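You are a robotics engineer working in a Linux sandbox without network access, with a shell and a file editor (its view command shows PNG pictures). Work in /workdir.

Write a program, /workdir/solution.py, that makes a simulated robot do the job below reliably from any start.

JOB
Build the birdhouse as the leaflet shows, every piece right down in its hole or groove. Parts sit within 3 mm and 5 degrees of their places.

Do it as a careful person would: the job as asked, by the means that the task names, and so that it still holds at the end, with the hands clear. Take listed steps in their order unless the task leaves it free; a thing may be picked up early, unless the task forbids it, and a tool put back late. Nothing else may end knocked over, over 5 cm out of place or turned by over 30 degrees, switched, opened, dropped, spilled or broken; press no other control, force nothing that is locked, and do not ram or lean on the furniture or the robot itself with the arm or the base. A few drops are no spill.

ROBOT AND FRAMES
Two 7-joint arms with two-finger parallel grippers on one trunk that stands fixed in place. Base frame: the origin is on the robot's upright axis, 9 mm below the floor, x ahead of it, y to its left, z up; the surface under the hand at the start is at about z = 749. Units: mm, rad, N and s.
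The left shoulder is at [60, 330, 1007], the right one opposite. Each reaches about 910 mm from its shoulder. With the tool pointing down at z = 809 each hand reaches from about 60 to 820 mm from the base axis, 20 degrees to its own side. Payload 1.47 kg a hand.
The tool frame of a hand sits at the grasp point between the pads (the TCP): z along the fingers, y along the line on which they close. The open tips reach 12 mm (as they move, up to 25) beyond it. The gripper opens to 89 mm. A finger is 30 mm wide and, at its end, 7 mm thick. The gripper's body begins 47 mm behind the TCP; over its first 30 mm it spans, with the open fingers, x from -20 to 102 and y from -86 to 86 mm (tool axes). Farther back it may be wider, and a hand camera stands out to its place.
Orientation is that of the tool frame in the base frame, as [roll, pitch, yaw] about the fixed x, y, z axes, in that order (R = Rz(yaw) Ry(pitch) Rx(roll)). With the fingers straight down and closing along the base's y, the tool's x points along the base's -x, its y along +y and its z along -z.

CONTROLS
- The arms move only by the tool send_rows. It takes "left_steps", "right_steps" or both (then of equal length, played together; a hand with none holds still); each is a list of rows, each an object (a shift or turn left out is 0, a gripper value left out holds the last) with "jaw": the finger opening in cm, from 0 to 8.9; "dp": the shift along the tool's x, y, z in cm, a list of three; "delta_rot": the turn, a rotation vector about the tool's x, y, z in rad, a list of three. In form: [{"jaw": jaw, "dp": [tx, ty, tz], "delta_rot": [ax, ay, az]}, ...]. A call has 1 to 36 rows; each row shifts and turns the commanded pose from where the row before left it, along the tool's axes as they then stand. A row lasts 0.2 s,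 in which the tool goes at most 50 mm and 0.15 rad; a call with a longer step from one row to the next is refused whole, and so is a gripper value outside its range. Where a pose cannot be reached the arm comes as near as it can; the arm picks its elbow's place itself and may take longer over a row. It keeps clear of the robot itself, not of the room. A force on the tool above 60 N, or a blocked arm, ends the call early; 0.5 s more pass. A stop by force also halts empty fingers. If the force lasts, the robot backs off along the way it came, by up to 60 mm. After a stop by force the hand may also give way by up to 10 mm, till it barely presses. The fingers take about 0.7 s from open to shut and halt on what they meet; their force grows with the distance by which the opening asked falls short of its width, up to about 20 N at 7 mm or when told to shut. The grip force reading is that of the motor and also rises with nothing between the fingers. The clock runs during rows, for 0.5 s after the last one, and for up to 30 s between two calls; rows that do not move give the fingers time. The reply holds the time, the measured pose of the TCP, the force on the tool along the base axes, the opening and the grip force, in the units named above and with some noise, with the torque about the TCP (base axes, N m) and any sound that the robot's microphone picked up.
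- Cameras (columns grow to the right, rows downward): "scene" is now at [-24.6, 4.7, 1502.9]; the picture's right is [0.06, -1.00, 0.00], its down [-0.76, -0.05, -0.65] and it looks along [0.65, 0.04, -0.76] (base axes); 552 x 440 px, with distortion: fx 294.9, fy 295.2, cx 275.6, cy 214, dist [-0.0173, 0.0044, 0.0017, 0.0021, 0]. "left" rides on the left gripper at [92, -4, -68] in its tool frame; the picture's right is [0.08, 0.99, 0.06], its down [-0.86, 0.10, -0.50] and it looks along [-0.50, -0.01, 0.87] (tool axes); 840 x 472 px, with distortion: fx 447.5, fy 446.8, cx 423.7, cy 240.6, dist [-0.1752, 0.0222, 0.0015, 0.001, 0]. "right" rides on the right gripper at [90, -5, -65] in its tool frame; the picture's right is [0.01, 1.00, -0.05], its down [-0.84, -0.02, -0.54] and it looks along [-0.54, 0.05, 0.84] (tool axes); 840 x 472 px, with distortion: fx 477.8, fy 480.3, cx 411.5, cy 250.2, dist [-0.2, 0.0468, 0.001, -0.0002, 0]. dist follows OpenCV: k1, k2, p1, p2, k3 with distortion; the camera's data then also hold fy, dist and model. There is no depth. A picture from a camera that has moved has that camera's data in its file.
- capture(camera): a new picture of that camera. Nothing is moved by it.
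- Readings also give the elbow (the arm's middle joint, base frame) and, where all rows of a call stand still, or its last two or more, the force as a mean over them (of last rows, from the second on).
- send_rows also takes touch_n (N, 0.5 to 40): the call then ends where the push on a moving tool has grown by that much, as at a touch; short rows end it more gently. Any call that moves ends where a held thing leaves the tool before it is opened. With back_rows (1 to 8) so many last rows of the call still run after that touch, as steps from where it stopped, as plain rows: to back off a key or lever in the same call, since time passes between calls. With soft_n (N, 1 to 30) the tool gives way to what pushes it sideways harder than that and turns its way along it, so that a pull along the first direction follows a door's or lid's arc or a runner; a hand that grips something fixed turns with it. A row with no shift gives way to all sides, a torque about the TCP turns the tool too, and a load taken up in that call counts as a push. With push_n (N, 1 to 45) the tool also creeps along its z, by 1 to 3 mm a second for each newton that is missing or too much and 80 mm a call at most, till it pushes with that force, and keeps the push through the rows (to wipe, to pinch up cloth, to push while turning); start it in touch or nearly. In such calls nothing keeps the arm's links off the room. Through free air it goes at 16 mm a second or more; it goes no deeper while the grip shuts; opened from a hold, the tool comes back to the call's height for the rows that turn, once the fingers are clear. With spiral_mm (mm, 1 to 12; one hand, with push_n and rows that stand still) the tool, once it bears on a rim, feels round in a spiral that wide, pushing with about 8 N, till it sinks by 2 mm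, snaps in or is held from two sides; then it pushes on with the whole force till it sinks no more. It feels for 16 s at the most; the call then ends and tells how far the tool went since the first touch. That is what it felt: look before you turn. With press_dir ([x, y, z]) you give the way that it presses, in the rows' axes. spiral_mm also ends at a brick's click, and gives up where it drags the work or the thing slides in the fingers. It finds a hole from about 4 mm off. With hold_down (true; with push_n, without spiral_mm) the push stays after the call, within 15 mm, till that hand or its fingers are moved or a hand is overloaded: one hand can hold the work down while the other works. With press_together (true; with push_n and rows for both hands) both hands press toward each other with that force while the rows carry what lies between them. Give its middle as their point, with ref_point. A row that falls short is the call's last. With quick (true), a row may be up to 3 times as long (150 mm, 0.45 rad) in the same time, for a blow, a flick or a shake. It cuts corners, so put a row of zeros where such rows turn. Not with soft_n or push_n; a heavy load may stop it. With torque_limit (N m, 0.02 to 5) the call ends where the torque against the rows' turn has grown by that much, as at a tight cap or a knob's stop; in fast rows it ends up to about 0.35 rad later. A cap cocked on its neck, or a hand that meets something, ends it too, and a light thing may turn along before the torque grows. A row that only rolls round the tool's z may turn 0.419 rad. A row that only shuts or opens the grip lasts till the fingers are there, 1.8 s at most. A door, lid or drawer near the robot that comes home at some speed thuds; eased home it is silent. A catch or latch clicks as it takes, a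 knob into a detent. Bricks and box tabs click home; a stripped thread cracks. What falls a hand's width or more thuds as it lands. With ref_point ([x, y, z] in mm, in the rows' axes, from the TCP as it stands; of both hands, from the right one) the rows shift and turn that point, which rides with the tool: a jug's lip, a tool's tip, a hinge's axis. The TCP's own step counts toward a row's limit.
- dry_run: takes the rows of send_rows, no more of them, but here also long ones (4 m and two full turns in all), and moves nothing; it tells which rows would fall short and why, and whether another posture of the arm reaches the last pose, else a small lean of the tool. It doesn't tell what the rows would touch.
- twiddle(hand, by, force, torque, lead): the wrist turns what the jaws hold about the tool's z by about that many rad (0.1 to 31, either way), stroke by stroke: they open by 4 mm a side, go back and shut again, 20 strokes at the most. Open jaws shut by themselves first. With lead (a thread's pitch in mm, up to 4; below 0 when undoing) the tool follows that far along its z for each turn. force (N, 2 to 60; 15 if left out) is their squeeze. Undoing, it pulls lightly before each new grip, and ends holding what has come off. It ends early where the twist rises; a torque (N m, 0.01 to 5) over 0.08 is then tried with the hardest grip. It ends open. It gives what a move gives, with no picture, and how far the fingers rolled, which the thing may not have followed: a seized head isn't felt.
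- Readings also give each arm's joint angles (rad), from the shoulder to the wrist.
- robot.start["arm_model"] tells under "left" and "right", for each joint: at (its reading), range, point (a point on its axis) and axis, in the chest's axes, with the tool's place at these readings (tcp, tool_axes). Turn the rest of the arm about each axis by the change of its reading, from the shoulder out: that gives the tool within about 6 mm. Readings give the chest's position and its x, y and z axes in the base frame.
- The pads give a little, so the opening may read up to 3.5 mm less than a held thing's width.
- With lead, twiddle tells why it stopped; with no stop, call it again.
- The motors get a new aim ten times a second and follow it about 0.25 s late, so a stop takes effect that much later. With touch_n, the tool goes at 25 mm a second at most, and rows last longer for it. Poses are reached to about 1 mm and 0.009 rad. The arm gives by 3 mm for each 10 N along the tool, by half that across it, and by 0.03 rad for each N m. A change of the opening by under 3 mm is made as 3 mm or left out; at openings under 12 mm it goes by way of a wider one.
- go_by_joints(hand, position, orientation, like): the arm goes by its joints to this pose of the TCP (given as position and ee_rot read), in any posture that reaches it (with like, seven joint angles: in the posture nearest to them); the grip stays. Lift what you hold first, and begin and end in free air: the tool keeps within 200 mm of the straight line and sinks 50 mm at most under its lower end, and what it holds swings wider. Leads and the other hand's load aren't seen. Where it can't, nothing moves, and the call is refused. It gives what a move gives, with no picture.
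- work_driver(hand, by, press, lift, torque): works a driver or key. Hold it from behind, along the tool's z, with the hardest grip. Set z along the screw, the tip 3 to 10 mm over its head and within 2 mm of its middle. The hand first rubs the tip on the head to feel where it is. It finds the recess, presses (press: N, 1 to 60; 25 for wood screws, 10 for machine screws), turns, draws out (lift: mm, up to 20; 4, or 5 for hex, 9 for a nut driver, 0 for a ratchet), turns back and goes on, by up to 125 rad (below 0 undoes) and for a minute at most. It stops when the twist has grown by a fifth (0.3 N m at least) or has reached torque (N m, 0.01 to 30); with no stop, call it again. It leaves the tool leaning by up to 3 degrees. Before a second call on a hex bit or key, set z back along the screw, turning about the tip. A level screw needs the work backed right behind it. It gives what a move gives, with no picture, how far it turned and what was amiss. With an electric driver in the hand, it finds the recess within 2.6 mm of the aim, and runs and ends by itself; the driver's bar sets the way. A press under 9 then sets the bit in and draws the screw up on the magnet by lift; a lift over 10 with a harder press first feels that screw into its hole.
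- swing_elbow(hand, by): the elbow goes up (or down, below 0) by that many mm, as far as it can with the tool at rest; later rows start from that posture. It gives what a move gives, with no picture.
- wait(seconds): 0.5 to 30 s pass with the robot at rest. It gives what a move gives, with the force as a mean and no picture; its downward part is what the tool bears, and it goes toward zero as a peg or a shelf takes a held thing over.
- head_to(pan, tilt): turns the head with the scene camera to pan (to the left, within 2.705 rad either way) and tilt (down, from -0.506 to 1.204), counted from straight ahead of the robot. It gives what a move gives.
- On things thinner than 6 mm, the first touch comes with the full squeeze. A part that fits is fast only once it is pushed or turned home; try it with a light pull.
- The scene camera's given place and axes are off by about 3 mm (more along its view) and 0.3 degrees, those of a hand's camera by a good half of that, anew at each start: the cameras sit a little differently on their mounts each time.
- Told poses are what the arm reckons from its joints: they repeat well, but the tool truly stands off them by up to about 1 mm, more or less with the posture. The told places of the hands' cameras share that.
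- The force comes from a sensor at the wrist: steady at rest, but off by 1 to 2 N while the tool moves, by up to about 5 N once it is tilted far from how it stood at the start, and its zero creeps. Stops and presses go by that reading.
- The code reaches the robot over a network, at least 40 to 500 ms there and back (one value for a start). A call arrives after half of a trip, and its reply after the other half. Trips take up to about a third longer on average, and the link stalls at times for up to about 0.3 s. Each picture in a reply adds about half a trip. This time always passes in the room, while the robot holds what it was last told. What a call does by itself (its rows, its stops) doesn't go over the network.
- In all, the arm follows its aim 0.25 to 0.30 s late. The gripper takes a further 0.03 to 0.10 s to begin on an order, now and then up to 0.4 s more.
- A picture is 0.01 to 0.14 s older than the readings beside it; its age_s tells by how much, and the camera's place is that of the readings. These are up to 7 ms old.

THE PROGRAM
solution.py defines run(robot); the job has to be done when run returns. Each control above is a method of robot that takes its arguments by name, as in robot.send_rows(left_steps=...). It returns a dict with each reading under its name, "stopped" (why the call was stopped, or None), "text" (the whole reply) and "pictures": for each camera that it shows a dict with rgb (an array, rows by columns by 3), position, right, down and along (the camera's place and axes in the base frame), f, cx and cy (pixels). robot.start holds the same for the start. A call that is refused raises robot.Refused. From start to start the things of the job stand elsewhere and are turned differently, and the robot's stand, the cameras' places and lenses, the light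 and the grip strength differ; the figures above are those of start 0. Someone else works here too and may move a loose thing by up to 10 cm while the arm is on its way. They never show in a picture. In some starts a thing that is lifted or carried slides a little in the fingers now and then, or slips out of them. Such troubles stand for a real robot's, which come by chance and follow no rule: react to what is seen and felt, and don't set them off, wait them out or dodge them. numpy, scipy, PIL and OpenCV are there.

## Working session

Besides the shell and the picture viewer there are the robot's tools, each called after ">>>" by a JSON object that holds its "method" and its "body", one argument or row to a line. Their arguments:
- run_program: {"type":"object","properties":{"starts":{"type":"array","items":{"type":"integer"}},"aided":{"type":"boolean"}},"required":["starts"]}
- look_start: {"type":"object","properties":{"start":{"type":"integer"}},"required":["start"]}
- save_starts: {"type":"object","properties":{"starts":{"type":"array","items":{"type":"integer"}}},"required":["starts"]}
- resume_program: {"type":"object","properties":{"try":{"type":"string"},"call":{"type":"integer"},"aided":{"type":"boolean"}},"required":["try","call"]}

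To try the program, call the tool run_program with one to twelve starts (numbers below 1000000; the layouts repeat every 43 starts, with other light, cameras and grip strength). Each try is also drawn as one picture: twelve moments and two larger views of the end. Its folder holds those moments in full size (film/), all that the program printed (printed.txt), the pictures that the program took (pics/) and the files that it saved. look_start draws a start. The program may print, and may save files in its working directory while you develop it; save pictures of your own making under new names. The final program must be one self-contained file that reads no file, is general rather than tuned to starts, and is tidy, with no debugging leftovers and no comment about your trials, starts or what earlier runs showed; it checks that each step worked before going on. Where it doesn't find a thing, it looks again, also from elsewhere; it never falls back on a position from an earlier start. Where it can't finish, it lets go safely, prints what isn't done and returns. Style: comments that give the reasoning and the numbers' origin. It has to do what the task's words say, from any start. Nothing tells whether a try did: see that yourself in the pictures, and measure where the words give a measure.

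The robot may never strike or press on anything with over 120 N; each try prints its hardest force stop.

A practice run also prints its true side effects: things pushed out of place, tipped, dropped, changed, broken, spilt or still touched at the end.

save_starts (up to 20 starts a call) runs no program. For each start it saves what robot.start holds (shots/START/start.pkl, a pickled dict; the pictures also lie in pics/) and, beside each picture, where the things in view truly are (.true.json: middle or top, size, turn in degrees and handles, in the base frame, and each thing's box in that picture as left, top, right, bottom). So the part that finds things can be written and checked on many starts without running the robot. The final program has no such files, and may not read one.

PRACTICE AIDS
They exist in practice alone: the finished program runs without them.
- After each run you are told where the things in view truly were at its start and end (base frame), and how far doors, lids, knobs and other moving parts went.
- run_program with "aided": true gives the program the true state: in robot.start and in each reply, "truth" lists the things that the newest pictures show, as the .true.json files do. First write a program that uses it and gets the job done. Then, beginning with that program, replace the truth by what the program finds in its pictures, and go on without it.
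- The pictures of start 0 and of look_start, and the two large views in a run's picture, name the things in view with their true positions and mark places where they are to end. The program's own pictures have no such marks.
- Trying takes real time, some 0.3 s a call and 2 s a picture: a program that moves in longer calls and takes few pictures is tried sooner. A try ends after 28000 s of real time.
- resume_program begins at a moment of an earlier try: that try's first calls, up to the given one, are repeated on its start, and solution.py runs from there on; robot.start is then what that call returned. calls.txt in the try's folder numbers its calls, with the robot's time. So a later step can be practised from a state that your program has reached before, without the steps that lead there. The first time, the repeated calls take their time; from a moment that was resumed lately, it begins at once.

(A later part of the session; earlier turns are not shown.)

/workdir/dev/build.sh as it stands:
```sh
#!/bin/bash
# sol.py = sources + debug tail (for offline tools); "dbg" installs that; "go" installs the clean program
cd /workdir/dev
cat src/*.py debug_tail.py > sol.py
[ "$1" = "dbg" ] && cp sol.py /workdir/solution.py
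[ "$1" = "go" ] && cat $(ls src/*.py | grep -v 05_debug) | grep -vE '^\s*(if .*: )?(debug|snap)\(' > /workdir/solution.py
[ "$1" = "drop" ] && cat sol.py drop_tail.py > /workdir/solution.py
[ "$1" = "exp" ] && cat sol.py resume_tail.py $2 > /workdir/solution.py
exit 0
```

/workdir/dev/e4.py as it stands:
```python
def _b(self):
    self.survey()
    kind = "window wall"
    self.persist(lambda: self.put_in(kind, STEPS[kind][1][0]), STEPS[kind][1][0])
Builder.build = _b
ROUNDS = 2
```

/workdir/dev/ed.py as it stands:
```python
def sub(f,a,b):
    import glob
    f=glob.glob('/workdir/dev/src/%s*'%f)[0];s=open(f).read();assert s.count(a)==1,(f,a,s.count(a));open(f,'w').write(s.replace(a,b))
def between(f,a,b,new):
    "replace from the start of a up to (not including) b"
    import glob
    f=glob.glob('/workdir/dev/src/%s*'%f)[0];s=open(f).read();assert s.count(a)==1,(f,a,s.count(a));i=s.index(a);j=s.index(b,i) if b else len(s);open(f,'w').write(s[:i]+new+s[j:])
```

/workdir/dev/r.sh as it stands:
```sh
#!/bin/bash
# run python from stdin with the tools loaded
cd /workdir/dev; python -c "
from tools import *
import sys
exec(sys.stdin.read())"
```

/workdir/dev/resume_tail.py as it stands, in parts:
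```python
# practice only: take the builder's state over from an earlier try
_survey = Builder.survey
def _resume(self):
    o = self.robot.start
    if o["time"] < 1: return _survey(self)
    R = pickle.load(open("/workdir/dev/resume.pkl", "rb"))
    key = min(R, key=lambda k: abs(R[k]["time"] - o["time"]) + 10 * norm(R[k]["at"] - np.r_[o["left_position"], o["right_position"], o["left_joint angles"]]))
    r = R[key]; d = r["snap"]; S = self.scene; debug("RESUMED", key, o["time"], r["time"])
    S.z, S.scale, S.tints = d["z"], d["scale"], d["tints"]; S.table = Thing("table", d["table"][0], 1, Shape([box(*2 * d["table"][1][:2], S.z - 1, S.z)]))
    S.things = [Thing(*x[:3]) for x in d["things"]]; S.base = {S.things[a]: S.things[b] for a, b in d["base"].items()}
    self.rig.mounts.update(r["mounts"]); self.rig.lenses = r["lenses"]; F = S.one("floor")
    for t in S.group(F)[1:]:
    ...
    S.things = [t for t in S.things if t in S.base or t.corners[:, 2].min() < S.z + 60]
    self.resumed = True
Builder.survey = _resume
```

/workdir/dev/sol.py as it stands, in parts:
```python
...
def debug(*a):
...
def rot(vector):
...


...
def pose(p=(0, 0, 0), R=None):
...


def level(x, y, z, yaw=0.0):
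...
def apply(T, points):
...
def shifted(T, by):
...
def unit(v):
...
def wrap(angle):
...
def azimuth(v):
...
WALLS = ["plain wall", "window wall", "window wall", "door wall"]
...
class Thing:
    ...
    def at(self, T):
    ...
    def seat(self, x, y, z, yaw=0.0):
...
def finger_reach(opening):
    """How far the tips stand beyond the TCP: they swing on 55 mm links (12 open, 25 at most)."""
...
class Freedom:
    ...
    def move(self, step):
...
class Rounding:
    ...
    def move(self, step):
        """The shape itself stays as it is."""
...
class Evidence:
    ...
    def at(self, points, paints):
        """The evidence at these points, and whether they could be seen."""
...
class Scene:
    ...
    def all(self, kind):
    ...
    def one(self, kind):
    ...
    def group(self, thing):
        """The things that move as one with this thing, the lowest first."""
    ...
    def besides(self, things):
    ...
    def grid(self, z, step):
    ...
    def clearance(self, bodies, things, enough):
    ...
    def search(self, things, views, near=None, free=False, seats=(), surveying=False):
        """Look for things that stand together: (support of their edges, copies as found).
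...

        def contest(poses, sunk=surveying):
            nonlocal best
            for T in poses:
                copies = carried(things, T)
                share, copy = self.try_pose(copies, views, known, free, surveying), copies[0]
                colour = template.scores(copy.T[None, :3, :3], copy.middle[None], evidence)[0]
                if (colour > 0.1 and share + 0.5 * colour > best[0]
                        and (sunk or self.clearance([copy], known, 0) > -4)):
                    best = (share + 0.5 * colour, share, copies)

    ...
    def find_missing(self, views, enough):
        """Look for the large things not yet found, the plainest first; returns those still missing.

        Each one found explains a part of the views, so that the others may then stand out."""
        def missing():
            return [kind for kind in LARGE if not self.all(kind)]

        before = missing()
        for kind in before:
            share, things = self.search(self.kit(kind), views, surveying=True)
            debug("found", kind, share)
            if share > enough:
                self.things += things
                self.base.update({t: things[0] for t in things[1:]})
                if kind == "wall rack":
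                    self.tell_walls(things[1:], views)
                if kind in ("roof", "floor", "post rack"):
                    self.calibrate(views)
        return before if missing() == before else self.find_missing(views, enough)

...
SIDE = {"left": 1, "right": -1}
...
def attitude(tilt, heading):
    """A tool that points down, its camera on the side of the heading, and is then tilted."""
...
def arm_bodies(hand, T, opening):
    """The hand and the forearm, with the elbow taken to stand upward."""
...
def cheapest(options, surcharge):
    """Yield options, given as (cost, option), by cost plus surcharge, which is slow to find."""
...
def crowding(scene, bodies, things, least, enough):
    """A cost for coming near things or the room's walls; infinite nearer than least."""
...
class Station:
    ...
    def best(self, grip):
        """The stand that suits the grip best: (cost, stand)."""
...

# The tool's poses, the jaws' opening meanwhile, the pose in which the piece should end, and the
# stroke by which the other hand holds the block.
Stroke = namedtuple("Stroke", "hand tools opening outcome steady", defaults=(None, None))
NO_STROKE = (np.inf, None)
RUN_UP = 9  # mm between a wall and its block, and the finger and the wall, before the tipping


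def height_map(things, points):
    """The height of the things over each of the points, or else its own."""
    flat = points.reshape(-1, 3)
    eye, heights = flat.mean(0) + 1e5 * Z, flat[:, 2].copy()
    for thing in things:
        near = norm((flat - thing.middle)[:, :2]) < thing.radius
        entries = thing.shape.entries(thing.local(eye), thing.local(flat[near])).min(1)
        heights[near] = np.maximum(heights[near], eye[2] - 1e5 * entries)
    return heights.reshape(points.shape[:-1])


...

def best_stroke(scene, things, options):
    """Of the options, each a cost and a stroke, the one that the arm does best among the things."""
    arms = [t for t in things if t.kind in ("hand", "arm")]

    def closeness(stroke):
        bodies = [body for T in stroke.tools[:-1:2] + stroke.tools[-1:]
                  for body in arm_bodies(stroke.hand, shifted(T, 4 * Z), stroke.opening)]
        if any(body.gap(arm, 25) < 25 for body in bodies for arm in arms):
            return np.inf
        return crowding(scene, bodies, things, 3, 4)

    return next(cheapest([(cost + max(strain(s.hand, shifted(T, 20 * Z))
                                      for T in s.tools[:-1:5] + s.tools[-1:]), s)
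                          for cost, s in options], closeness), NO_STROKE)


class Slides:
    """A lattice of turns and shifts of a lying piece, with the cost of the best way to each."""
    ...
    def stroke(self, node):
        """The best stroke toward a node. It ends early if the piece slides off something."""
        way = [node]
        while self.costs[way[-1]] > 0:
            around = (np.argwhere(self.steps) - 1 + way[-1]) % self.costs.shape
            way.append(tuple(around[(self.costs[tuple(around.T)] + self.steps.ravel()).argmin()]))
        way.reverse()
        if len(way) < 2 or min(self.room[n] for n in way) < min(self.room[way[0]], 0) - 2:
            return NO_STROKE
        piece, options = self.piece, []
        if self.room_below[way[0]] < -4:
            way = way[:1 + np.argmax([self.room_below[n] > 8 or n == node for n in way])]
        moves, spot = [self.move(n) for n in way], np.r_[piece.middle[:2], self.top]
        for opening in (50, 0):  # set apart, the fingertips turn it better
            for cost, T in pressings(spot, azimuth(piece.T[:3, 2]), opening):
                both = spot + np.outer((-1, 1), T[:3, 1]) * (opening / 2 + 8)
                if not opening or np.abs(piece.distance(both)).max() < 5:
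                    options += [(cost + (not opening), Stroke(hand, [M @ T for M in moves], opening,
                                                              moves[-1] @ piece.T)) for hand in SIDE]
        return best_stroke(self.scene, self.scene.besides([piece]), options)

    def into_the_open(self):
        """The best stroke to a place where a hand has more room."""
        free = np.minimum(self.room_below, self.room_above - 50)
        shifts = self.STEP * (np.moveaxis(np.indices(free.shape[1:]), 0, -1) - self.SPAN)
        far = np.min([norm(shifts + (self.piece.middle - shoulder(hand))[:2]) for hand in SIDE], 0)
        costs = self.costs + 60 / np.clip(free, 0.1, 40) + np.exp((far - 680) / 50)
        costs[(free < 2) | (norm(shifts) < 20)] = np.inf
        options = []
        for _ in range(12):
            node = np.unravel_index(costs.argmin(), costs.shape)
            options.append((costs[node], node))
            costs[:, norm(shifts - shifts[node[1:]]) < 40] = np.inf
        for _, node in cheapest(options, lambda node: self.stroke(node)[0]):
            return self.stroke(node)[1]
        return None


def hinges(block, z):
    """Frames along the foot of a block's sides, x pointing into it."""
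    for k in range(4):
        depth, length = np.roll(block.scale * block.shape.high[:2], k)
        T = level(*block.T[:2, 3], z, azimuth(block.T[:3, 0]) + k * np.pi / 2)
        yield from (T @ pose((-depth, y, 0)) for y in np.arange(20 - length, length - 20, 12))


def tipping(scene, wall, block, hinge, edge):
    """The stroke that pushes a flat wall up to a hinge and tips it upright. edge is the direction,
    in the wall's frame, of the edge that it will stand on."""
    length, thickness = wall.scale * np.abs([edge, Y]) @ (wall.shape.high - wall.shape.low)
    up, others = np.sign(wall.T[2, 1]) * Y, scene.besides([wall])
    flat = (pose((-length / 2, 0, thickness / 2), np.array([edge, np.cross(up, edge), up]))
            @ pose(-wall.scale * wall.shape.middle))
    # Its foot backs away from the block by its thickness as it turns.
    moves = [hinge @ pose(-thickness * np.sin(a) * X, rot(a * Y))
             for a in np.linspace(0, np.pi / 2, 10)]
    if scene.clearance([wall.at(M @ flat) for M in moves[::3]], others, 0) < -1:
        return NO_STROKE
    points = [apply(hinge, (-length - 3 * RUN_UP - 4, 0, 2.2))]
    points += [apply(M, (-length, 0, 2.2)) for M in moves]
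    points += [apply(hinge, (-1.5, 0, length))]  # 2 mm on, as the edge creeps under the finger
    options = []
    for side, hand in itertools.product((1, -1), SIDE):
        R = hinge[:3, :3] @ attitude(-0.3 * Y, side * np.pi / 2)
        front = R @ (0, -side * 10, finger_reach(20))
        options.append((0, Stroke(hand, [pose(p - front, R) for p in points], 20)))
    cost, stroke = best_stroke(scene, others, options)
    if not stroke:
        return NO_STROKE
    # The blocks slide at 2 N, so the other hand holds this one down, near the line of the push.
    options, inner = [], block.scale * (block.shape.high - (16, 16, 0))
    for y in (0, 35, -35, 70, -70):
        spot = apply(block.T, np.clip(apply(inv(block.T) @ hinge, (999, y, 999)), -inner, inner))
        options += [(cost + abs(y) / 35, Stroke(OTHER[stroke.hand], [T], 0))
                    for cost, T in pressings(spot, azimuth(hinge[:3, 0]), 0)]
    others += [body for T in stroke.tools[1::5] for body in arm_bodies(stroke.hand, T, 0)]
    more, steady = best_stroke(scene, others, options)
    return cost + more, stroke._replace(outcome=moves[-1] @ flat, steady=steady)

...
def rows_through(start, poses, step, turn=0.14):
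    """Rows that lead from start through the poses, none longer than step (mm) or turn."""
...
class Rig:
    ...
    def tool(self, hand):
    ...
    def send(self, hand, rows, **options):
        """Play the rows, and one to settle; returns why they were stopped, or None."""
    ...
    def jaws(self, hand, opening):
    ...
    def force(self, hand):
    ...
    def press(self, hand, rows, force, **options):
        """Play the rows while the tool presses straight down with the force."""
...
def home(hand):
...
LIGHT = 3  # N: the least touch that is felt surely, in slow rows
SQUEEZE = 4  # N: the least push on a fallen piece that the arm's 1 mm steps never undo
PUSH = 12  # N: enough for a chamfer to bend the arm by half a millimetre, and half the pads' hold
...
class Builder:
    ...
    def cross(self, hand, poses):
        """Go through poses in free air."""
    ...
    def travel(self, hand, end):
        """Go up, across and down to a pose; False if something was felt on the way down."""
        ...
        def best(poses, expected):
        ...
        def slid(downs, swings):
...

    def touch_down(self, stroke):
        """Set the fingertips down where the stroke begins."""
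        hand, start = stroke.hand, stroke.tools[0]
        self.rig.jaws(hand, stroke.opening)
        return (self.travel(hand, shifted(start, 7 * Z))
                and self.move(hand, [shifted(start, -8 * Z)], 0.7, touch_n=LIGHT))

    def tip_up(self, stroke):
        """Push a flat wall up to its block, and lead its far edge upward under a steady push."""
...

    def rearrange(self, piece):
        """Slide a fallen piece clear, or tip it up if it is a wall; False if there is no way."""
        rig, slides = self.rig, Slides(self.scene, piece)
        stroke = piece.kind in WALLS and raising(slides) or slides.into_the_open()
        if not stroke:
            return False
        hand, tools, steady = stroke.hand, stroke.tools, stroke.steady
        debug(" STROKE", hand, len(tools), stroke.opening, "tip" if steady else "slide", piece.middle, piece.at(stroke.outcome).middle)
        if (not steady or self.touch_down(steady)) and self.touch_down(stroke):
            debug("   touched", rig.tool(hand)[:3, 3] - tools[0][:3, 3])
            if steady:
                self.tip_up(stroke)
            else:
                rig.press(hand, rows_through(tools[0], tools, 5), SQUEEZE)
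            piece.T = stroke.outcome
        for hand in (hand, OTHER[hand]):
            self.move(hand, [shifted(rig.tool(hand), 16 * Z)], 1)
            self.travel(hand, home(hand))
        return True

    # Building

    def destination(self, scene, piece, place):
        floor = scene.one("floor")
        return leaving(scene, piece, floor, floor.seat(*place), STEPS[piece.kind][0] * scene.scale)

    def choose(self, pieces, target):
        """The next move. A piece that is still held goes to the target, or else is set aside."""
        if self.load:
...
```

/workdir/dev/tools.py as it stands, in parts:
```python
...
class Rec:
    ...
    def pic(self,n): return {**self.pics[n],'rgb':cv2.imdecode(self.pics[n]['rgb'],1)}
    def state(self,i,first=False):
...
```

```bash
cd /workdir/dev; grep -v "track " ../runs/031_start21/log.txt; ./r.sh <<'E'
r=Rec(21,'031')
grid([cv2.resize(r.pic(d['views'][0][0])['rgb'],None,fx=.4,fy=.4,interpolation=cv2.INTER_AREA) for d in r.snaps],3)
E
```

```text
RESUMED 026:21:17 883.5 883.5
   tipped -3 [0. 0. 0.] [-0.2  0.   0.2] 19.5 [-0.58 -0.45  0.3 ] None
   tipped -2 [1.19 0.17 0.  ] [-1.1  0.1  0.5] 20.1 [ 0.12 -0.35  0.3 ] None
   tipped -1 [2.38 0.33 0.  ] [-2.9 -0.2  1.1] 20.1 [ 0.42 -0.25  0.3 ] None
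   tipped 0 [2.92 0.41 0.  ] [-2.9 -0.4  1. ] 20.1 [ 1.22 -0.35  0.  ] None
   tipped 1 [3.45 0.48 0.  ] [-1.9 -1.4  0.5] 20.1 [2.9  0.04 0.18] None
   tipped 2 [ 4.36  0.61 -0.17] [-0.2 -0.2  0. ] 19.5 [ 3.76 -0.07  0.04] None
   tipped 3 [ 4.36  0.61 -0.17] [ 0.  -0.2  0.3] 19.5 [ 3.81  0.15 -0.57] None
   tipped 4 [ 4.36  0.61 -0.17] [-0.1  0.2  0.1] 19.5 [3.63 0.51 0.63] None #0
   tipped 5 [ 4.36  0.61 -0.17] [0.  0.  0.1] 19.5 [4.31 0.57 0.02] None
   tipped 6 [ 4.36  0.61 -0.17] [-0.2  0.1  0.4] 19.5 [4.06 0.45 0.07] None
   tipped 7 [ 4.36  0.61 -0.17] [-0.1 -0.1  0.3] 19.5 [ 4.    0.12 -0.26] None
   tipped 8 [ 4.36  0.61 -0.17] [-0.2 -0.1  0.3] 19.5 [ 3.76  0.65 -0.27] None
   tipped 9 [ 4.36  0.61 -0.17] [-0.3  0.   0.3] 19.5 [ 3.83  0.39 -0.72] None
   tipped 10 [ 4.36  0.61 -0.17] [-0.2 -0.4  0.7] 19.5 [ 4.28  0.7  -0.62] None #1 #2
   tipped -3 [1.37 0.19 0.  ] [-0.1 -0.1 -0.6] 19.5 [ 1.62  0.35 -0.6 ] None
   tipped -2 [3.15 0.44 0.  ] [-2.7  0.  -0.1] 20.1 [ 2.62  0.55 -0.6 ] None
   tipped -1 [4.3 0.6 0. ] [-3.8 -0.7  0.7] 20.4 [ 3.12  0.55 -0.7 ] None
   tipped 0 [4.87 0.68 0.  ] [-3.7 -0.6  0.8] 20.4 [ 3.12  0.55 -0.7 ] None
   tipped 1 [5.49 0.76 0.  ] [-2.9  0.2  0.1] 20.1 [ 4.1   0.84 -0.72] None
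   tipped 2 [ 6.55  0.91 -0.2 ] [-2.7 -0.2  0.4] 20.1 [ 5.96  1.03 -0.26] None
   tipped 3 [ 7.63  1.06 -0.6 ] [-2.8 -0.9  1.1] 20.1 [ 8.01  1.45 -0.37] None
   tipped 4 [ 8.46  1.18 -1.09] [-1.3 -0.2  0.7] 20.1 [ 8.83  0.81 -0.87] None
   TRUTH MOVED birdhouse floor [5. 1. 0.] #3
   tipped 5 [ 9.8   1.36 -2.24] [-3.  -0.4  2.7] 20.1 [ 9.91  1.57 -1.78] None
   tipped 6 [10.11  1.41 -2.62] [-2.9 -0.8  4. ] 20.1 [10.96  1.85 -0.73] None
   tipped 7 [10.12  1.41 -2.64] [-2.  -0.2  4.3] 20.1 [10.8   1.92 -0.26] None
   tipped 8 [10.17  1.42 -2.76] [-1.6 -1.   5.3] 19.5 [11.16  2.15  0.43] None
   tipped 9 [10.13  1.41 -2.51] [-0.2  1.1  2.4] 20.1 [11.53  2.09 -1.32] None
   tipped 10 [10.13  1.41 -3.81] [-0.3  0.4 -0.2] 19.5 [10.58  1.4  -4.92] None #4 #5
```

View /workdir/dev/a.png

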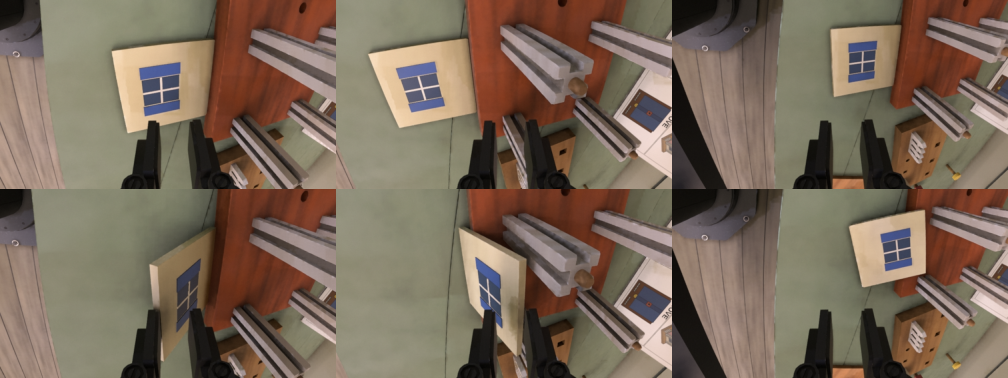

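```bash
cd /workdir/dev; python - <<'E'
from ed import *
between('65','# The tool\'s poses, the jaws','\n\ndef height_map','''# The tool's poses, the jaws' opening meanwhile, the pose in which the piece should end, and the
# number of the pose from which on the fingertips press down.
Stroke = namedtuple("Stroke", "hand tools opening outcome pressing")
NO_STROKE = (np.inf, None)
RUN_UP = 9  # mm between a wall and its block, and the finger and the wall, before the tipping
''')
between('65','def best_stroke','    return next(cheapest([(cost + max','''def best_stroke(scene, piece, options):
    """Of the options, each a cost and a stroke on the piece, the one that the arm does best."""
    def closeness(stroke):
        bodies = [body for T in stroke.tools[:-1:2] + stroke.tools[-1:]
                  for body in arm_bodies(stroke.hand, shifted(T, 4 * Z), stroke.opening)]
        return crowding(scene, bodies, scene.besides([piece]), 3, 4)

''')
between('65','                    options += [(cost + (not opening), Stroke','    def into_the_open','''                    tools, outcome = [M @ T for M in moves], moves[-1] @ piece.T
                    options += [(cost + (not opening), Stroke(hand, tools, opening, outcome, 0))
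                                for hand in SIDE]
        return best_stroke(self.scene, piece, options)

''')
between('65','def hinges(',None,'''def hinges(block, z):
    """Frames along the foot of a block's sides, x pointing into it: (cost, frame). The block
    resists a push best in the middle of a side."""
    for k in range(4):
        depth, length = np.roll(block.scale * block.shape.high[:2], k)
        T = level(*block.T[:2, 3], z, azimuth(block.T[:3, 0]) + k * np.pi / 2)
        for y in np.arange(20 - length, length - 20, 12):
            yield 5 * (y / length) ** 2, T @ pose((-depth, y, 0))


def tipping(scene, wall, hinge, edge):
    """The stroke that pushes a flat wall up to a hinge and tips it upright. edge is the direction,
    in the wall's frame, of the edge that it will stand on."""
    length, thickness = wall.scale * np.abs([edge, Y]) @ (wall.shape.high - wall.shape.low)
    up = np.sign(wall.T[2, 1]) * Y
    flat = (pose((-length / 2, 0, thickness / 2), np.array([edge, np.cross(up, edge), up]))
            @ pose(-wall.scale * wall.shape.middle))
    # The block slides at 2 N, so the wall is held only while it is pushed on; from 50 degrees on,
    # pressing down will do. Its foot backs away from the block by its thickness as it turns.
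    angles = np.radians(np.arange(0, 91, 10))
    moves = [hinge @ pose((3 + 2 * min(i, 5) - thickness * np.sin(a)) * X, rot(a * Y))
             for i, a in enumerate(angles)]
    unpushed = [hinge @ pose(-thickness * np.sin(a) * X, rot(a * Y)) @ flat for a in angles[::3]]
    if scene.clearance([wall.at(T) for T in unpushed], scene.besides([wall]), 0) < -1:
        return NO_STROKE
    # Only rubber grips the edge well enough: the tool leans, so that the pad of its rear finger
    # leads. It ends upright, or its smooth tip would squirt the wall away.
    leans, opening, options = np.r_[0.3, np.linspace(0.3, -0.05, len(moves))], 20, []
    points = [apply(M, (-length, 0, 2.2)) for M in [hinge @ pose(-3 * RUN_UP * X)] + moves]
    for side, hand in itertools.product((1, -1), SIDE):
        corner = (0, -side * opening / 2, finger_reach(opening))
        turns = [hinge[:3, :3] @ attitude(-lean * Y, side * np.pi / 2) for lean in leans]
        tools = [pose(p - R @ corner, R) for p, R in zip(points, turns)]
        options.append((0, Stroke(hand, tools, opening, moves[-1] @ flat, 6)))
    return best_stroke(scene, wall, options)


def raising(slides):
    """The next stroke to stand a wall up: on its foot if it may be, else on a side."""
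    scene, wall, options = slides.scene, slides.piece, []
    edges = [(0, -Z), (4, X), (4, -X)] + [(0, Z)] * (wall.kind == "plain wall")
    for block in map(scene.one, ("floor", "post rack", "wall rack")):
        for (cost, hinge), (extra, edge) in itertools.product(hinges(block, scene.z), edges):
            middle = apply(hinge, -(wall.scale * wall.shape.middle[2] + RUN_UP) * X + 3 * Z)
            turn = wrap(azimuth(hinge[:3, 0]) - azimuth(wall.T[:3, :3] @ edge))
            off = np.abs([*(middle - wall.middle) @ hinge[:3, :3], turn])
            node = None if (off < (RUN_UP + 1, 9, 3, 0.3)).all() else slides.node(middle, turn)
            options.append((cost + extra + (3 + slides.costs[node] if node else 0),
                            (node, hinge, edge)))

    def strokes():
        for cost, (node, hinge, edge) in cheapest(options, lambda option: 0):
            more, stroke = tipping(scene, wall, hinge, edge)
            if node and stroke:
                cost, (more, stroke) = cost + more, slides.stroke(node)
            if stroke:
                yield cost + more, stroke

    return min(itertools.islice(strokes(), 8), key=lambda option: option[0], default=NO_STROKE)[1]


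''')
between('80','    def touch_down(self, stroke):','    # Building','''    def rearrange(self, piece):
        """Slide a fallen piece clear, or tip it up if it is a wall; False if there is no way."""
        rig, slides = self.rig, Slides(self.scene, piece)
        stroke = piece.kind in WALLS and raising(slides) or slides.into_the_open()
        if not stroke:
            return False
        hand, tools, opening, outcome, pressing = stroke
        debug(" STROKE", hand, len(tools), opening, "tip" if pressing else "slide", piece.middle, piece.at(outcome).middle)
        rig.jaws(hand, opening)
        if (self.travel(hand, shifted(tools[0], 7 * Z))
                and self.move(hand, [shifted(tools[0], -8 * Z)], 0.7, touch_n=LIGHT)):
            debug("   touched", rig.tool(hand)[:3, 3] - tools[0][:3, 3])
            if pressing:  # this part begins just clear of the table
                rig.send(hand, rows_through(shifted(tools[0], -0.6 * Z), tools[:pressing + 1], 5))
                debug("   half", rig.force(hand), rig.tool(hand)[:3, 3] - tools[pressing][:3, 3])
            rig.press(hand, rows_through(tools[pressing], tools[pressing:], 5), RUB)
            debug("   end", rig.force(hand), rig.tool(hand)[:3, 3] - tools[-1][:3, 3])
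            self.move(hand, [shifted(rig.tool(hand), 8 * Z)], 1)
            piece.T = outcome
        self.travel(hand, home(hand))
        return True

''')
sub('80','SQUEEZE = 4  # N: the least push on a fallen piece that the arm\'s 1 mm steps never undo','RUB = 4  # N: the least pressure on a fallen piece that the arm\'s 1 mm steps never undo')
sub('50','''        if share > enough:
            thing.T = copy.T
''','''        if thing.kind == "plain wall" and copy.T[2, 2] < 0:  # it is the same either way up
            copy.T = copy.seat(*2 * copy.shape.middle) @ pose(R=rot(np.pi * Y))
        if share > enough:
            thing.T = copy.T
''')
E
sed -i 's/ROUNDS = 2/ROUNDS = 4/' e4.py; ./build.sh exp e4.py
```

```text
(no output)
```

>>> {"method": "resume_program", "body": {
  "try": "026_start21",
  "call": 431,
  "aided": true
}}

```text
start 21: the program ran to its end; ended at 1293 s after 157 calls; force stops 0; side effects: house wall was dropped, not set down; picture: runs/032_start21/film.png
truly, at the start (base frame, mm): birdhouse floor middle [559.0, 13.0, 761.0], turned -172.0 degrees; grooved corner post middle [626.0, -154.0, 819.0], turned 104.0 degrees; grooved corner post middle [642.0, -215.0, 819.0], turned 104.0 degrees; grooved corner post middle [658.0, -277.0, 819.0], turned 104.0 degrees; grooved corner post middle [674.0, -339.0, 819.0], turned 104.0 degrees; pink door wall middle [676.0, 345.0, 807.0], turned 63.0 degrees; cream window wall middle [753.0, 305.0, 807.0], turned -117.0 degrees; green plain wall middle [619.0, 236.0, 807.0], turned -117.0 degrees; cream window wall middle [696.0, 196.0, 807.0], turned 63.0 degrees; picket fence middle [549.0, -183.0, 785.0], turned 104.0 degrees; picket fence middle [593.0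, -351.0, 785.0], turned 104.0 degrees; yellow perch middle [801.0, -375.0, 777.0], turned 111.0 degrees; pine ceiling board middle [425.0, -352.0, 766.0], turned 69.0 degrees; blue roof middle [489.0, 253.0, 792.0], turned 57.0 degrees; red chimney middle [691.0, -436.0, 772.0], turned 96.0 degrees; post block middle [608.0, -257.0, 762.0], turned -76.0 degrees
truly, at the end (base frame, mm): birdhouse floor middle [566.0, 15.0, 761.0], turned -172.0 degrees; grooved corner post middle [614.0, 50.0, 817.0], turned 98.0 degrees; grooved corner post middle [509.0, 35.0, 817.0], turned -172.0 degrees; grooved corner post middle [629.0, -55.0, 817.0], turned -172.0 degrees; grooved corner post middle [524.0, -69.0, 817.0], turned -172.0 degrees; pink door wall middle [676.0, 345.0, 807.0], turned 63.0 degrees; cream window wall middle [407.0, -8.0, 753.0], turned -127.0 degrees; green plain wall middle [615.0, 237.0, 807.0], turned -117.0 degrees; cream window wall middle [696.0, 196.0, 807.0], turned 63.0 degrees; picket fence middle [549.0, -183.0, 785.0], turned 105.0 degrees; picket fence middle [592.0, -351.0, 785.0], turned 105.0 degrees; yellow perch middle [801.0, -375.0, 777.0], turned 111.0 degrees; pine ceiling board middle [425.0, -352.0, 766.0], turned 69.0 degrees; blue roof middle [489.0, 253.0, 792.0], turned 57.0 degrees; red chimney middle [691.0, -436.0, 772.0], turned 96.0 degrees
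Stopped, as too many tries have failed. Not built in: plain wall, window wall, door wall, perch, fence, ceiling, roof, chimney.
cpu 70 pics 20 calls 157
```

```bash
cd /workdir/dev; grep -v "track " ../runs/032_start21/log.txt | cut -c1-180
```

```text
RESUMED 026:21:17 883.5 883.5
 STROKE right 11 20 tip [418.57 -25.36 752.95] [480.68 -16.9  796.85]
   touched [-0.34  0.27  0.18]
   half [-3.4 -0.9  3.9] [-0.96  0.36  2.72]
   end [-0.2  0.1  4.5] [0.77 0.75 0.72]
   FIND window wall [480.68 -16.9  796.85] #0
   refound floor 0.241 [593.25   1.39 761.51]
   refound window wall 0.0 [480.68 -16.9  796.85] 0.0 free 0.792 [452.98 -19.8  767.53] 1.306 #8
 STROKE left 8 50 slide [452.98 -19.8  767.53] [396.98 -27.8  767.53]
   touched [ 1.12 -0.5   4.53]
   end [ 1.3 -0.6  3. ] [ 1.52 -0.7  -5.27]
   FIND window wall [396.98 -27.8  767.53]
   unwound [ 0.61  0.01  0.4   2.05 -0.08  1.02 -1.39] [ 0.61  0.01  0.4   2.05 -0.08  1.02 -1.39] #9
   refound floor 0.705 [565.18  15.47 760.74]
   refound window wall 0.615 [429.72 -25.59 763.8 ] 1.403 free 0.778 [429.3  -25.44 764.65] 1.381 #17
 STROKE left 5 50 slide [429.3  -25.44 764.65] [397.3  -25.44 764.65]
   touched [ 0.1  -0.76  2.94]
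   end [ 0.7 -0.4 -0.5] [ 0.2   0.04 -6.46]
   FIND window wall [397.3  -25.44 764.65]
   unwound [ 0.58 -0.    0.42  2.07 -0.07  1.01 -1.4 ] [ 0.58 -0.    0.42  2.07 -0.07  1.01 -1.4 ]
   unwound [ 0.52  0.04  0.39  2.01 -0.04  1.13 -1.29] [ 0.52  0.04  0.39  2.01 -0.04  1.13 -1.29] #18
   refound window wall 0.725 [414.64 -22.05 753.  ] 1.562 free 0.724 [414.64 -22.05 753.01] 1.562 #26
 STROKE right 32 50 slide [414.64 -22.05 753.  ] [422.64 -14.05 753.  ]
   unwound [-0.44  0.05  1.32  1.65 -0.34  1.56  1.87] [ 0.21  0.02  0.65  1.65 -0.3   1.55  1.84]
   touched [0.82 1.01 0.06]
   end [-1.2 -1.3  3.6] [-0.04  1.75 -0.14]
   unwound [-2.21  0.97  2.48  2.18 -0.54  1.78  0.4 ] [ 0.17 -0.68 -0.29  2.22 -0.18  1.57 -0.06]
   FIND window wall [422.64 -14.05 753.  ]
   unwound [ 0.54  0.02  0.4   2.05 -0.07  1.01 -1.46] [ 0.54  0.02  0.4   2.05 -0.07  1.01 -1.46] #27
   refound window wall 0.741 [406.2   -7.71 752.86] 1.557 free 0.742 [406.18  -7.72 752.86] 1.558 #35
GAVE UP too many tries have failed
```

```bash
cd /workdir/dev; grep -h "TRUTH MOVED" ../runs/01[2-6]*/log.txt | head -20; cat src/40_search.py; ./r.sh <<'E'
r=Rec(21,'032')
S,V=r.state(0,True)
F=S.one('floor');g=S.group(F)
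_t=Scene.try_pose
def tp(self,things,*a):
    m=things[0].middle;y=azimuth(things[0].T[:3,0]);s=_t(self,things,*a);print(m,round(y,2),things[0].middle,round(azimuth(things[0].T[:3,0]),2),round(s,2));return s
Scene.try_pose=tp
print(S.search(g,V,(F.middle,160),seats=[F.T])[0])
E
```

```text
   TRUTH MOVED birdhouse floor [-6. -4.  0.]
# ----------------------------------------------------------------------------------------------
# Searching by colour, for poses near enough that the edges can take over
# ----------------------------------------------------------------------------------------------

# Taken against that of the table top in the same camera, a tint hardly depends on light and colour
# cast. For each paint, from TABLE to DARK, as sampled on the kit: the mean (3), the deviations (3)
# and the correlations (3).
PAINTS = np.array([
    (0.00, 0.00, -0.01, 0.018, 0.037, 0.19, 0.17, -0.32, -0.67),
    (0.50, 0.36, 1.06, 0.090, 0.134, 0.22, 0.13, -0.02, -0.05),
    (0.33, 0.26, 1.57, 0.059, 0.103, 0.31, 0.01, -0.04, -0.53),
    (0.18, 0.01, 1.59, 0.044, 0.075, 0.29, 0.36, -0.51, -0.55),
    (0.19, 0.09, 1.65, 0.051, 0.077, 0.25, 0.18, -0.43, -0.46),
    (0.54, -0.13, 1.28, 0.070, 0.100, 0.23, -0.34, -0.35, -0.44),
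    (-0.02, 0.05, 1.46, 0.046, 0.058, 0.22, 0.27, -0.44, -0.43),
    (-0.02, -0.30, 1.13, 0.053, 0.100, 0.28, 0.46, 0.06, -0.25),
    (0.25, 0.54, 1.75, 0.070, 0.162, 0.25, 0.65, -0.51, -0.35),
    (0.61, 0.18, 0.91, 0.116, 0.152, 0.33, -0.14, -0.30, -0.21),
    (0.58, 0.30, 0.27, 0.180, 0.220, 0.65, 0.33, -0.70, -0.20)])
CAST_SHARE = (0.8, 0.5, 0.7)  # so much of a change in the table's tint shows on the other paints
GREEN, GREEN_SPREAD = np.array([-0.09, 0.34, 4.85]), np.array([0.06, 0.07, 0.3])


def table_tint(views, points):
    """The commonest tint about the table's green, at points that mostly lie on the table."""
    pixels = [v.project(points)[0] for v in views]
    seen = tints(np.vstack([v.sample(p)[v.shows(p)] for v, p in zip(views, pixels)]))
    tint = GREEN
    for width in np.linspace(2, 0.5, 12):
        weight = np.exp(-0.5 * norm((seen - tint) / GREEN_SPREAD / width) ** 2) + 1e-12
        tint = weight @ seen / weight.sum()
    return tint


def misfit(off, paint):
    """How ill a paint fits tints so far off its mean: -2 log of a Student's t with 6 degrees."""
    deviations, (a, b, c) = PAINTS[paint, 3:6], PAINTS[paint, 6:]
    spread = np.outer(deviations, deviations) * [[1, a, b], [a, 1, c], [b, c, 1]]
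    squares = (off @ np.linalg.inv(spread) * off).sum(-1)
    return 9 * np.log1p(squares / 6) + np.log(np.linalg.det(spread))


def paint_misfits(seen, table):
    """The misfit of each paint, along a new last axis."""
    means = [table] + list(PAINTS[1:, :3] + table * CAST_SHARE)
    misfits = np.stack([misfit(seen - mean, paint) for paint, mean in enumerate(means)], -1)
    # Where even the green is nearly at its limit of 255, any pale paint may have burnt out.
    burnt = (seen[..., 2:] > np.log(240)) & (PAINTS[:, 2] > 1.2)
    return np.where(burnt, misfits.min(-1, keepdims=True) - 6, misfits)


class Evidence:
    """What a view shows that the known things don't explain, for each paint: 1 where a pixel has
    that paint, 0 where it has some other new one, and -1 where it looks as expected."""

    def __init__(self, view, table, known):
        self.view = view
        v, u = np.mgrid[:view.size[1]:2, :view.size[0]:2]
        seen = tints(view.sample(np.dstack([u, v])))
        misfits = paint_misfits(seen, table)
        rays = np.dstack([(np.dstack([u, v]) - view.centre) / view.f, np.ones(u.shape)])
        self.rays = rays = (unit(rays) @ view.T[:3, :3].T).astype(np.float32)
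        self.range = np.where(view.valid[::2, ::2], 2000.0, 0.0)  # to the first known surface
        surfaces = np.full(u.shape, -1)  # numbered by thing and paint
        for i, thing in enumerate(list(known) + view.hands):
            to = thing.middle - view.eye
            near = to @ to - np.maximum(rays @ to, 0) ** 2 < thing.radius ** 2
            entries = 2000 * thing.shape.entries(
                thing.local(view.eye), thing.local(view.eye + 2000 * rays[near]), 0.7)
            own = i * len(PAINTS) + np.array([p.colour for p in thing.shape.prisms])
            nearer = entries.min(1) < self.range[near]
            surfaces[near] = np.where(nearer, own[entries.argmin(1)], surfaces[near])
            self.range[near] = np.minimum(entries.min(1), self.range[near])
        expected = misfits[..., TABLE].copy()
        for surface in np.unique(surfaces[surfaces >= 0]):
            # A known surface may also look as most of it does in this view.
            on, paint = surfaces == surface, surface % len(PAINTS)
            as_seen = misfit(seen[on] - np.median(seen[on], 0), paint)
            expected[on] = np.minimum(misfits[on, paint], as_seen)
        better = (expected[..., None] - misfits).astype(np.float32) / 3
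        most = better.max(2, keepdims=True)
        self.maps = (np.clip(np.minimum(better, 1.5 + 0.6 * (better - most)), -1, 1)
                     + np.clip(2 * most - 1, -1, 1)).astype(np.float16) / 2

    def keep_to(self, table):
        """Disregard what is seen against the room, which may have any colour."""
        eye, far = self.view.eye, self.range == 2000
        entries = table.shape.entries(table.local(eye), table.local(eye + 2000 * self.rays[far]))
        self.range[far] = np.where(entries[:, 0] < 1, 2000, 0)

    def at(self, points, paints):
        """The evidence at these points, and whether they could be seen."""
        pixels = np.round(self.view.project(points)[0] / 2)
        u, v = np.moveaxis(np.clip(pixels, 0, (self.view.size - 1) // 2).astype(int), -1, 0)
        seen = ((u == pixels[..., 0]) & (v == pixels[..., 1])
                & (norm(points - self.view.eye) < self.range[v, u] + 5))
        return seen * self.maps[v, u, paints].astype(float), seen


def mean_evidence(evidence, points, paint):
    values, seen = zip(*(e.at(points, paint) for e in evidence))
    return np.sum(values, 0) / (np.sum(seen, 0) + 0.5)


def plane_grid(low, high, z, step):
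    x, y = np.mgrid[low[0]:high[0]:step, low[1]:high[1]:step]
    return np.dstack([x, y, np.full(x.shape, z)])


class Template:
    """Samples of the surface of things that stand together, in the frame of the first.

    With a halo, samples of the table round its foot count against a pose where they are covered."""

    def __init__(self, things, halo):
        rows, first = [], things[0]
        if halo:
            ring = Shape([box(*2.15 * first.shape.high[:2], 0, 1000)])
            points, normals, _, _ = ring.surface_samples(80)
            area = 100 * first.shape.surface_samples(400)[3] / len(points)
            rows.append((first.scale * points * (1, 1, 0), unit(normals + 0.3 * Z),
                         np.full(len(points), first.shape.paint), np.full(len(points), -area)))
        for thing in things:
            count = 400 if thing is first else 60
            points, normals, paints, area = thing.shape.surface_samples(count)
            T = inv(first.T) @ thing.T
            rows.append((apply(T, thing.scale * points), normals @ T[:3, :3].T, paints,
                         np.full(len(points), area)))
        self.points, self.normals, self.paints, self.areas = map(np.concatenate, zip(*rows))
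        self.middle, self.radius = first.scale * first.shape.middle, first.radius

    def scores(self, R, p, evidence):
        """The mean evidence on the surface in sight, at each orientation and middle."""
        points = (self.points - self.middle) @ np.swapaxes(R, 1, 2) + p[:, None]
        normals = self.normals @ np.swapaxes(R, 1, 2)
        total, amount = 0, 0.2 * self.areas.sum()  # a glimpse proves less than a full view
        for e in evidence:
            facing = self.areas * np.maximum((normals * unit(e.view.eye - points)).sum(2), 0)
            values, seen = e.at(points, self.paints)
            total, amount = total + (facing * values).sum(1), amount + np.abs(facing * seen).sum(1)
        return total / amount

    def climb(self, R, p, evidence, free):
        """Better a pose by random steps that shrink: (score, pose). Unless free, it stays level."""
        random = np.random.default_rng(0)
        spread = np.r_[0.15 * self.radius * np.array([1, 1, free]), 0.3 * np.array([free, free, 1])]
        for size in np.geomspace(1, 0.1, 16 if free else 9):
            steps = size * spread * random.normal(size=(24, 6))
            steps[0] = 0
            turned, moved = Rotation.from_rotvec(steps[:, 3:]).as_matrix() @ R, p + steps[:, :3]
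            scores = self.scores(turned, moved, evidence)
            R, p = turned[scores.argmax()], moved[scores.argmax()]
        return scores.max(), pose(p - R @ self.middle, R)


def likely_spots(evidence, grid, allowed, paint, size, count):
    """The count points of the grid round which the paint is densest, size apart."""
    step = norm(grid[1, 0] - grid[0, 0])
    density = np.maximum(mean_evidence(evidence, grid, paint), 0) * allowed
    density = cv2.GaussianBlur(density.astype(np.float32), (0, 0), 0.35 * size / step)
    spots = []
    while len(spots) < count and density.max() > 0.02:
        spots.append(grid.reshape(-1, 3)[density.argmax()])
        density[norm(grid - spots[-1]) < size] = 0
    return spots


def rough_poses(first, template, rests, spots, evidence, free, tries):
    """Distinct poses of a thing, from so many tries at each spot. The better come first, but
    those near a better one are put back, lest one false spot crowd the others out."""
    turned = [level(0, 0, 0, yaw) @ rest for rest in rests for yaw in yaws(first, rest)]
    R = np.array(turned)[:, :3, :3]
    climbed = []
    for spot in spots:
        p = np.array([spot if free else (*spot[:2], first.at(T).middle[2]) for T in turned])
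        climbed += [template.climb(R[i], p[i], evidence, free)
                    for i in np.argsort(-template.scores(R, p, evidence))[:tries]]
    climbed.sort(key=lambda result: -result[0])
    ranked = []
    for score, T in climbed:
        thing = first.at(T)
        near = [t for _, t in ranked if norm(t.middle - thing.middle) < thing.radius]
        if score > 0.5 * climbed[0][0] and all(apart(t, T) > 0.3 * t.radius for t in near):
            ranked.append((score * 0.85 ** len(near), thing))
    return [thing.T for _, thing in sorted(ranked, key=lambda result: -result[0])]


def yaws(thing, rest):
    """Turns about the upright, 30 degrees apart, in which a resting thing looks different."""
    turns = thing.shape.turns if abs(rest[2, 2]) > 0.99 else 1
    return np.arange(0, 2 * np.pi / turns - 0.01, np.pi / 6)


def likenesses(thing, T):
    """The poses in which the thing looks as it does at T."""
    turns = thing.shape.turns
    return [T @ level(0, 0, 0, 2 * np.pi * k / turns) for k in range(turns)]


def apart(thing, T):
    """How far the thing's farthest corner is from its place at the pose T or at one like it."""
    return min(norm(thing.at(like).corners - thing.corners).max() for like in likenesses(thing, T))


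[558.31  14.   760.55] -3.0 [557.9   14.17 760.89] -3.0 0.32
[566.61  15.52 760.06] -3.0 [565.27  15.29 760.72] -3.0 0.65
[566.61  15.52 760.06] -1.43 [562.01  13.91 758.93] -1.42 0.12
[566.61  15.52 760.06] 0.14 [565.9   15.19 760.64] 0.14 0.17
[566.61  15.52 760.06] 1.72 [569.67  16.55 762.  ] 1.68 0.13
[592.22   2.3  760.06] 1.72 [593.25   1.39 761.51] 1.71 0.24
[592.22   2.3  760.06] -3.0 [593.05   8.07 761.52] -2.99 0.15
[592.22   2.3  760.06] -1.43 [589.49   4.57 761.15] -1.45 0.09
[592.22   2.3  760.06] 0.14 [590.81  -1.56 759.59] 0.15 0.11
[567.84  16.64 760.06] 0.16 [565.89  15.18 760.66] 0.14 0.17
[567.84  16.64 760.06] 1.73 [567.07  17.73 759.91] 1.75 0.13
[567.84  16.64 760.06] -2.98 [565.27  15.29 760.73] -3.0 0.65
[567.84  16.64 760.06] -1.41 [565.19  14.88 761.26] -1.39 0.11
[572.52 -31.54 760.06] 0.16 [572.84 -33.86 760.6 ] 0.14 0.53
[572.52 -31.54 760.06] 1.73 [575.12 -32.94 759.54] 1.72 0.12
[572.52 -31.54 760.06] -2.98 [571.01 -26.87 759.61] -2.97 0.11
[572.52 -31.54 760.06] -1.41 [571.85 -26.87 758.85] -1.41 0.13
[561.92  32.72 760.06] -1.88 [559.01  30.44 760.18] -1.89 0.12
[561.92  32.72 760.06] -0.31 [558.76  32.21 760.41] -0.24 0.11
[561.92  32.72 760.06] 1.26 [560.18  31.88 759.87] 1.32 0.1
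[561.92  32.72 760.06] 2.83 [559.81  37.24 760.39] 2.86 0.11
[538.47  -5.45 760.06] 0.99 [535.53  -4.11 761.42] 0.98 0.11
[538.47  -5.45 760.06] 2.56 [540.69  -4.89 759.78] 2.53 0.12
[538.47  -5.45 760.06] -2.15 [535.08  -2.52 760.56] -2.16 0.07
[538.47  -5.45 760.06] -0.58 [534.22  -4.02 759.9 ] -0.59 0.09
[581.64  -4.63 760.06] -0.18 [580.73   1.24 757.88] -0.15 0.12
[581.64  -4.63 760.06] 1.39 [581.94  -5.17 758.8 ] 1.43 0.14
[581.64  -4.63 760.06] 2.96 [581.1   -4.73 761.34] 2.99 0.14
[581.64  -4.63 760.06] -1.75 [578.95  -3.54 760.75] -1.77 0.13
[529.18   4.29 760.06] -0.59 [529.     5.19 759.5 ] -0.56 0.1
[529.18   4.29 760.06] 0.98 [527.33   4.68 762.02] 0.97 0.11
[529.18   4.29 760.06] 2.55 [530.6    9.39 759.1 ] 2.55 0.11
[529.18   4.29 760.06] -2.16 [526.69   1.17 760.4 ] -2.1 0.08
0.3199274407231023
```

```bash
cd /workdir/dev; python - <<'E'
from ed import *
sub('50','def contest(poses, sunk=surveying):','def contest(poses, sunk=big):')
between('80','    def rearrange(self, piece):','    # Building','''    def tip_up(self, hand, tools):
        rig, ahead = self.rig, unit(tools[1][:3, 3] - tools[0][:3, 3])
        free, steep = rig.force(hand), tools[STEEP]
        rig.send(hand, rows_through(shifted(tools[0], -0.6 * Z), tools[:STEEP + 1], 5))
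        debug("   half", rig.force(hand) - free, rig.tool(hand)[:3, 3] - steep[:3, 3])
        if (free - rig.force(hand)) @ ahead > 1:
            # The wall, at a slope of 1.2 and 2.5 mm into the pad, tells where its foot has got to.
            lag = (rig.tool(hand) - steep)[:3, 3] @ (1.2 * Z - ahead) + 2.5
            rest = [shifted(T, -lag * ahead) for T in tools[STEEP + 1:]]
            rig.press(hand, rows_through(rig.tool(hand), rest, 5), RUB)
            debug("   end", rig.force(hand), rig.tool(hand)[:3, 3] - tools[-1][:3, 3])

    def rearrange(self, piece):
        """Slide a fallen piece clear, or tip it up if it is a wall; False if there is no way."""
        rig, slides = self.rig, Slides(self.scene, piece)
        stroke = piece.kind in WALLS and raising(slides) or slides.into_the_open()
        if not stroke:
            return False
        hand, tools, opening, outcome, tips = stroke
        debug(" STROKE", hand, len(tools), opening, "tip" if tips else "slide", piece.middle, piece.at(outcome).middle)
        rig.jaws(hand, opening)
        if (self.travel(hand, shifted(tools[0], 7 * Z))
                and self.move(hand, [shifted(tools[0], -8 * Z)], 0.7, touch_n=LIGHT)):
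            debug("   touched", rig.tool(hand)[:3, 3] - tools[0][:3, 3])
            if tips:
                self.tip_up(hand, tools)
            else:
                rig.press(hand, rows_through(tools[0], tools, 3), RUB)
            self.move(hand, [shifted(rig.tool(hand), 8 * Z)], 1)
            piece.T = outcome
        self.travel(hand, home(hand))
        return True

''')
sub('65','''the pose in which the piece should end, and the
# number of the pose from which on the fingertips press down.''','''the pose in which the piece should end, and
# whether it is tipped or slid.''')
sub('65','outcome pressing")','outcome tips")')
sub('65','before the tipping\n','before the tipping\nSTEEP = 6  # the pose of a tipping stroke in which the wall has risen by 50 degrees\n')
sub('65','opening, outcome, 0))','opening, outcome, False))')
sub('65','moves[-1] @ flat, 6)','moves[-1] @ flat, True)')
sub('65','min(i, 5)','min(i, STEEP - 1)')
E
./build.sh exp e4.py
```

```text
(no output)
```

>>> {"method": "resume_program", "body": {
  "try": "026_start21",
  "call": 431,
  "aided": true
}}

```text
start 21: the program ran to its end; ended at 1438 s after 216 calls; force stops 0; side effects: house wall was dropped, not set down; picture: runs/033_start21/film.png
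truly, at the start (base frame, mm): birdhouse floor middle [559.0, 13.0, 761.0], turned -172.0 degrees; grooved corner post middle [626.0, -154.0, 819.0], turned 104.0 degrees; grooved corner post middle [642.0, -215.0, 819.0], turned 104.0 degrees; grooved corner post middle [658.0, -277.0, 819.0], turned 104.0 degrees; grooved corner post middle [674.0, -339.0, 819.0], turned 104.0 degrees; pink door wall middle [676.0, 345.0, 807.0], turned 63.0 degrees; cream window wall middle [753.0, 305.0, 807.0], turned -117.0 degrees; green plain wall middle [619.0, 236.0, 807.0], turned -117.0 degrees; cream window wall middle [696.0, 196.0, 807.0], turned 63.0 degrees; picket fence middle [549.0, -183.0, 785.0], turned 104.0 degrees; picket fence middle [593.0, -351.0, 785.0], turned 104.0 degrees; yellow perch middle [801.0, -375.0, 777.0], turned 111.0 degrees; pine ceiling board middle [425.0, -352.0, 766.0], turned 69.0 degrees; blue roof middle [489.0, 253.0, 792.0], turned 57.0 degrees; red chimney middle [691.0, -436.0, 772.0], turned 96.0 degrees; post block middle [608.0, -257.0, 762.0], turned -76.0 degrees
truly, at the end (base frame, mm): birdhouse floor middle [585.0, 19.0, 761.0], turned -171.0 degrees; grooved corner post middle [632.0, 55.0, 817.0], turned 99.0 degrees; grooved corner post middle [528.0, 37.0, 817.0], turned -170.0 degrees; grooved corner post middle [649.0, -50.0, 817.0], turned -171.0 degrees; grooved corner post middle [544.0, -66.0, 817.0], turned -171.0 degrees; pink door wall middle [676.0, 345.0, 807.0], turned 63.0 degrees; cream window wall middle [448.0, -22.0, 753.0], turned 99.0 degrees; green plain wall middle [615.0, 237.0, 807.0], turned -117.0 degrees; cream window wall middle [696.0, 196.0, 807.0], turned 63.0 degrees; picket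 fence middle [549.0, -183.0, 785.0], turned 105.0 degrees; picket fence middle [592.0, -351.0, 785.0], turned 105.0 degrees; yellow perch middle [801.0, -375.0, 777.0], turned 111.0 degrees; pine ceiling board middle [425.0, -352.0, 766.0], turned 69.0 degrees; blue roof middle [489.0, 253.0, 792.0], turned 57.0 degrees; red chimney middle [691.0, -436.0, 772.0], turned 96.0 degrees
Stopped, as too many tries have failed. Not built in: plain wall, window wall, door wall, perch, fence, ceiling, roof, chimney.
cpu 112 pics 35 calls 216
```

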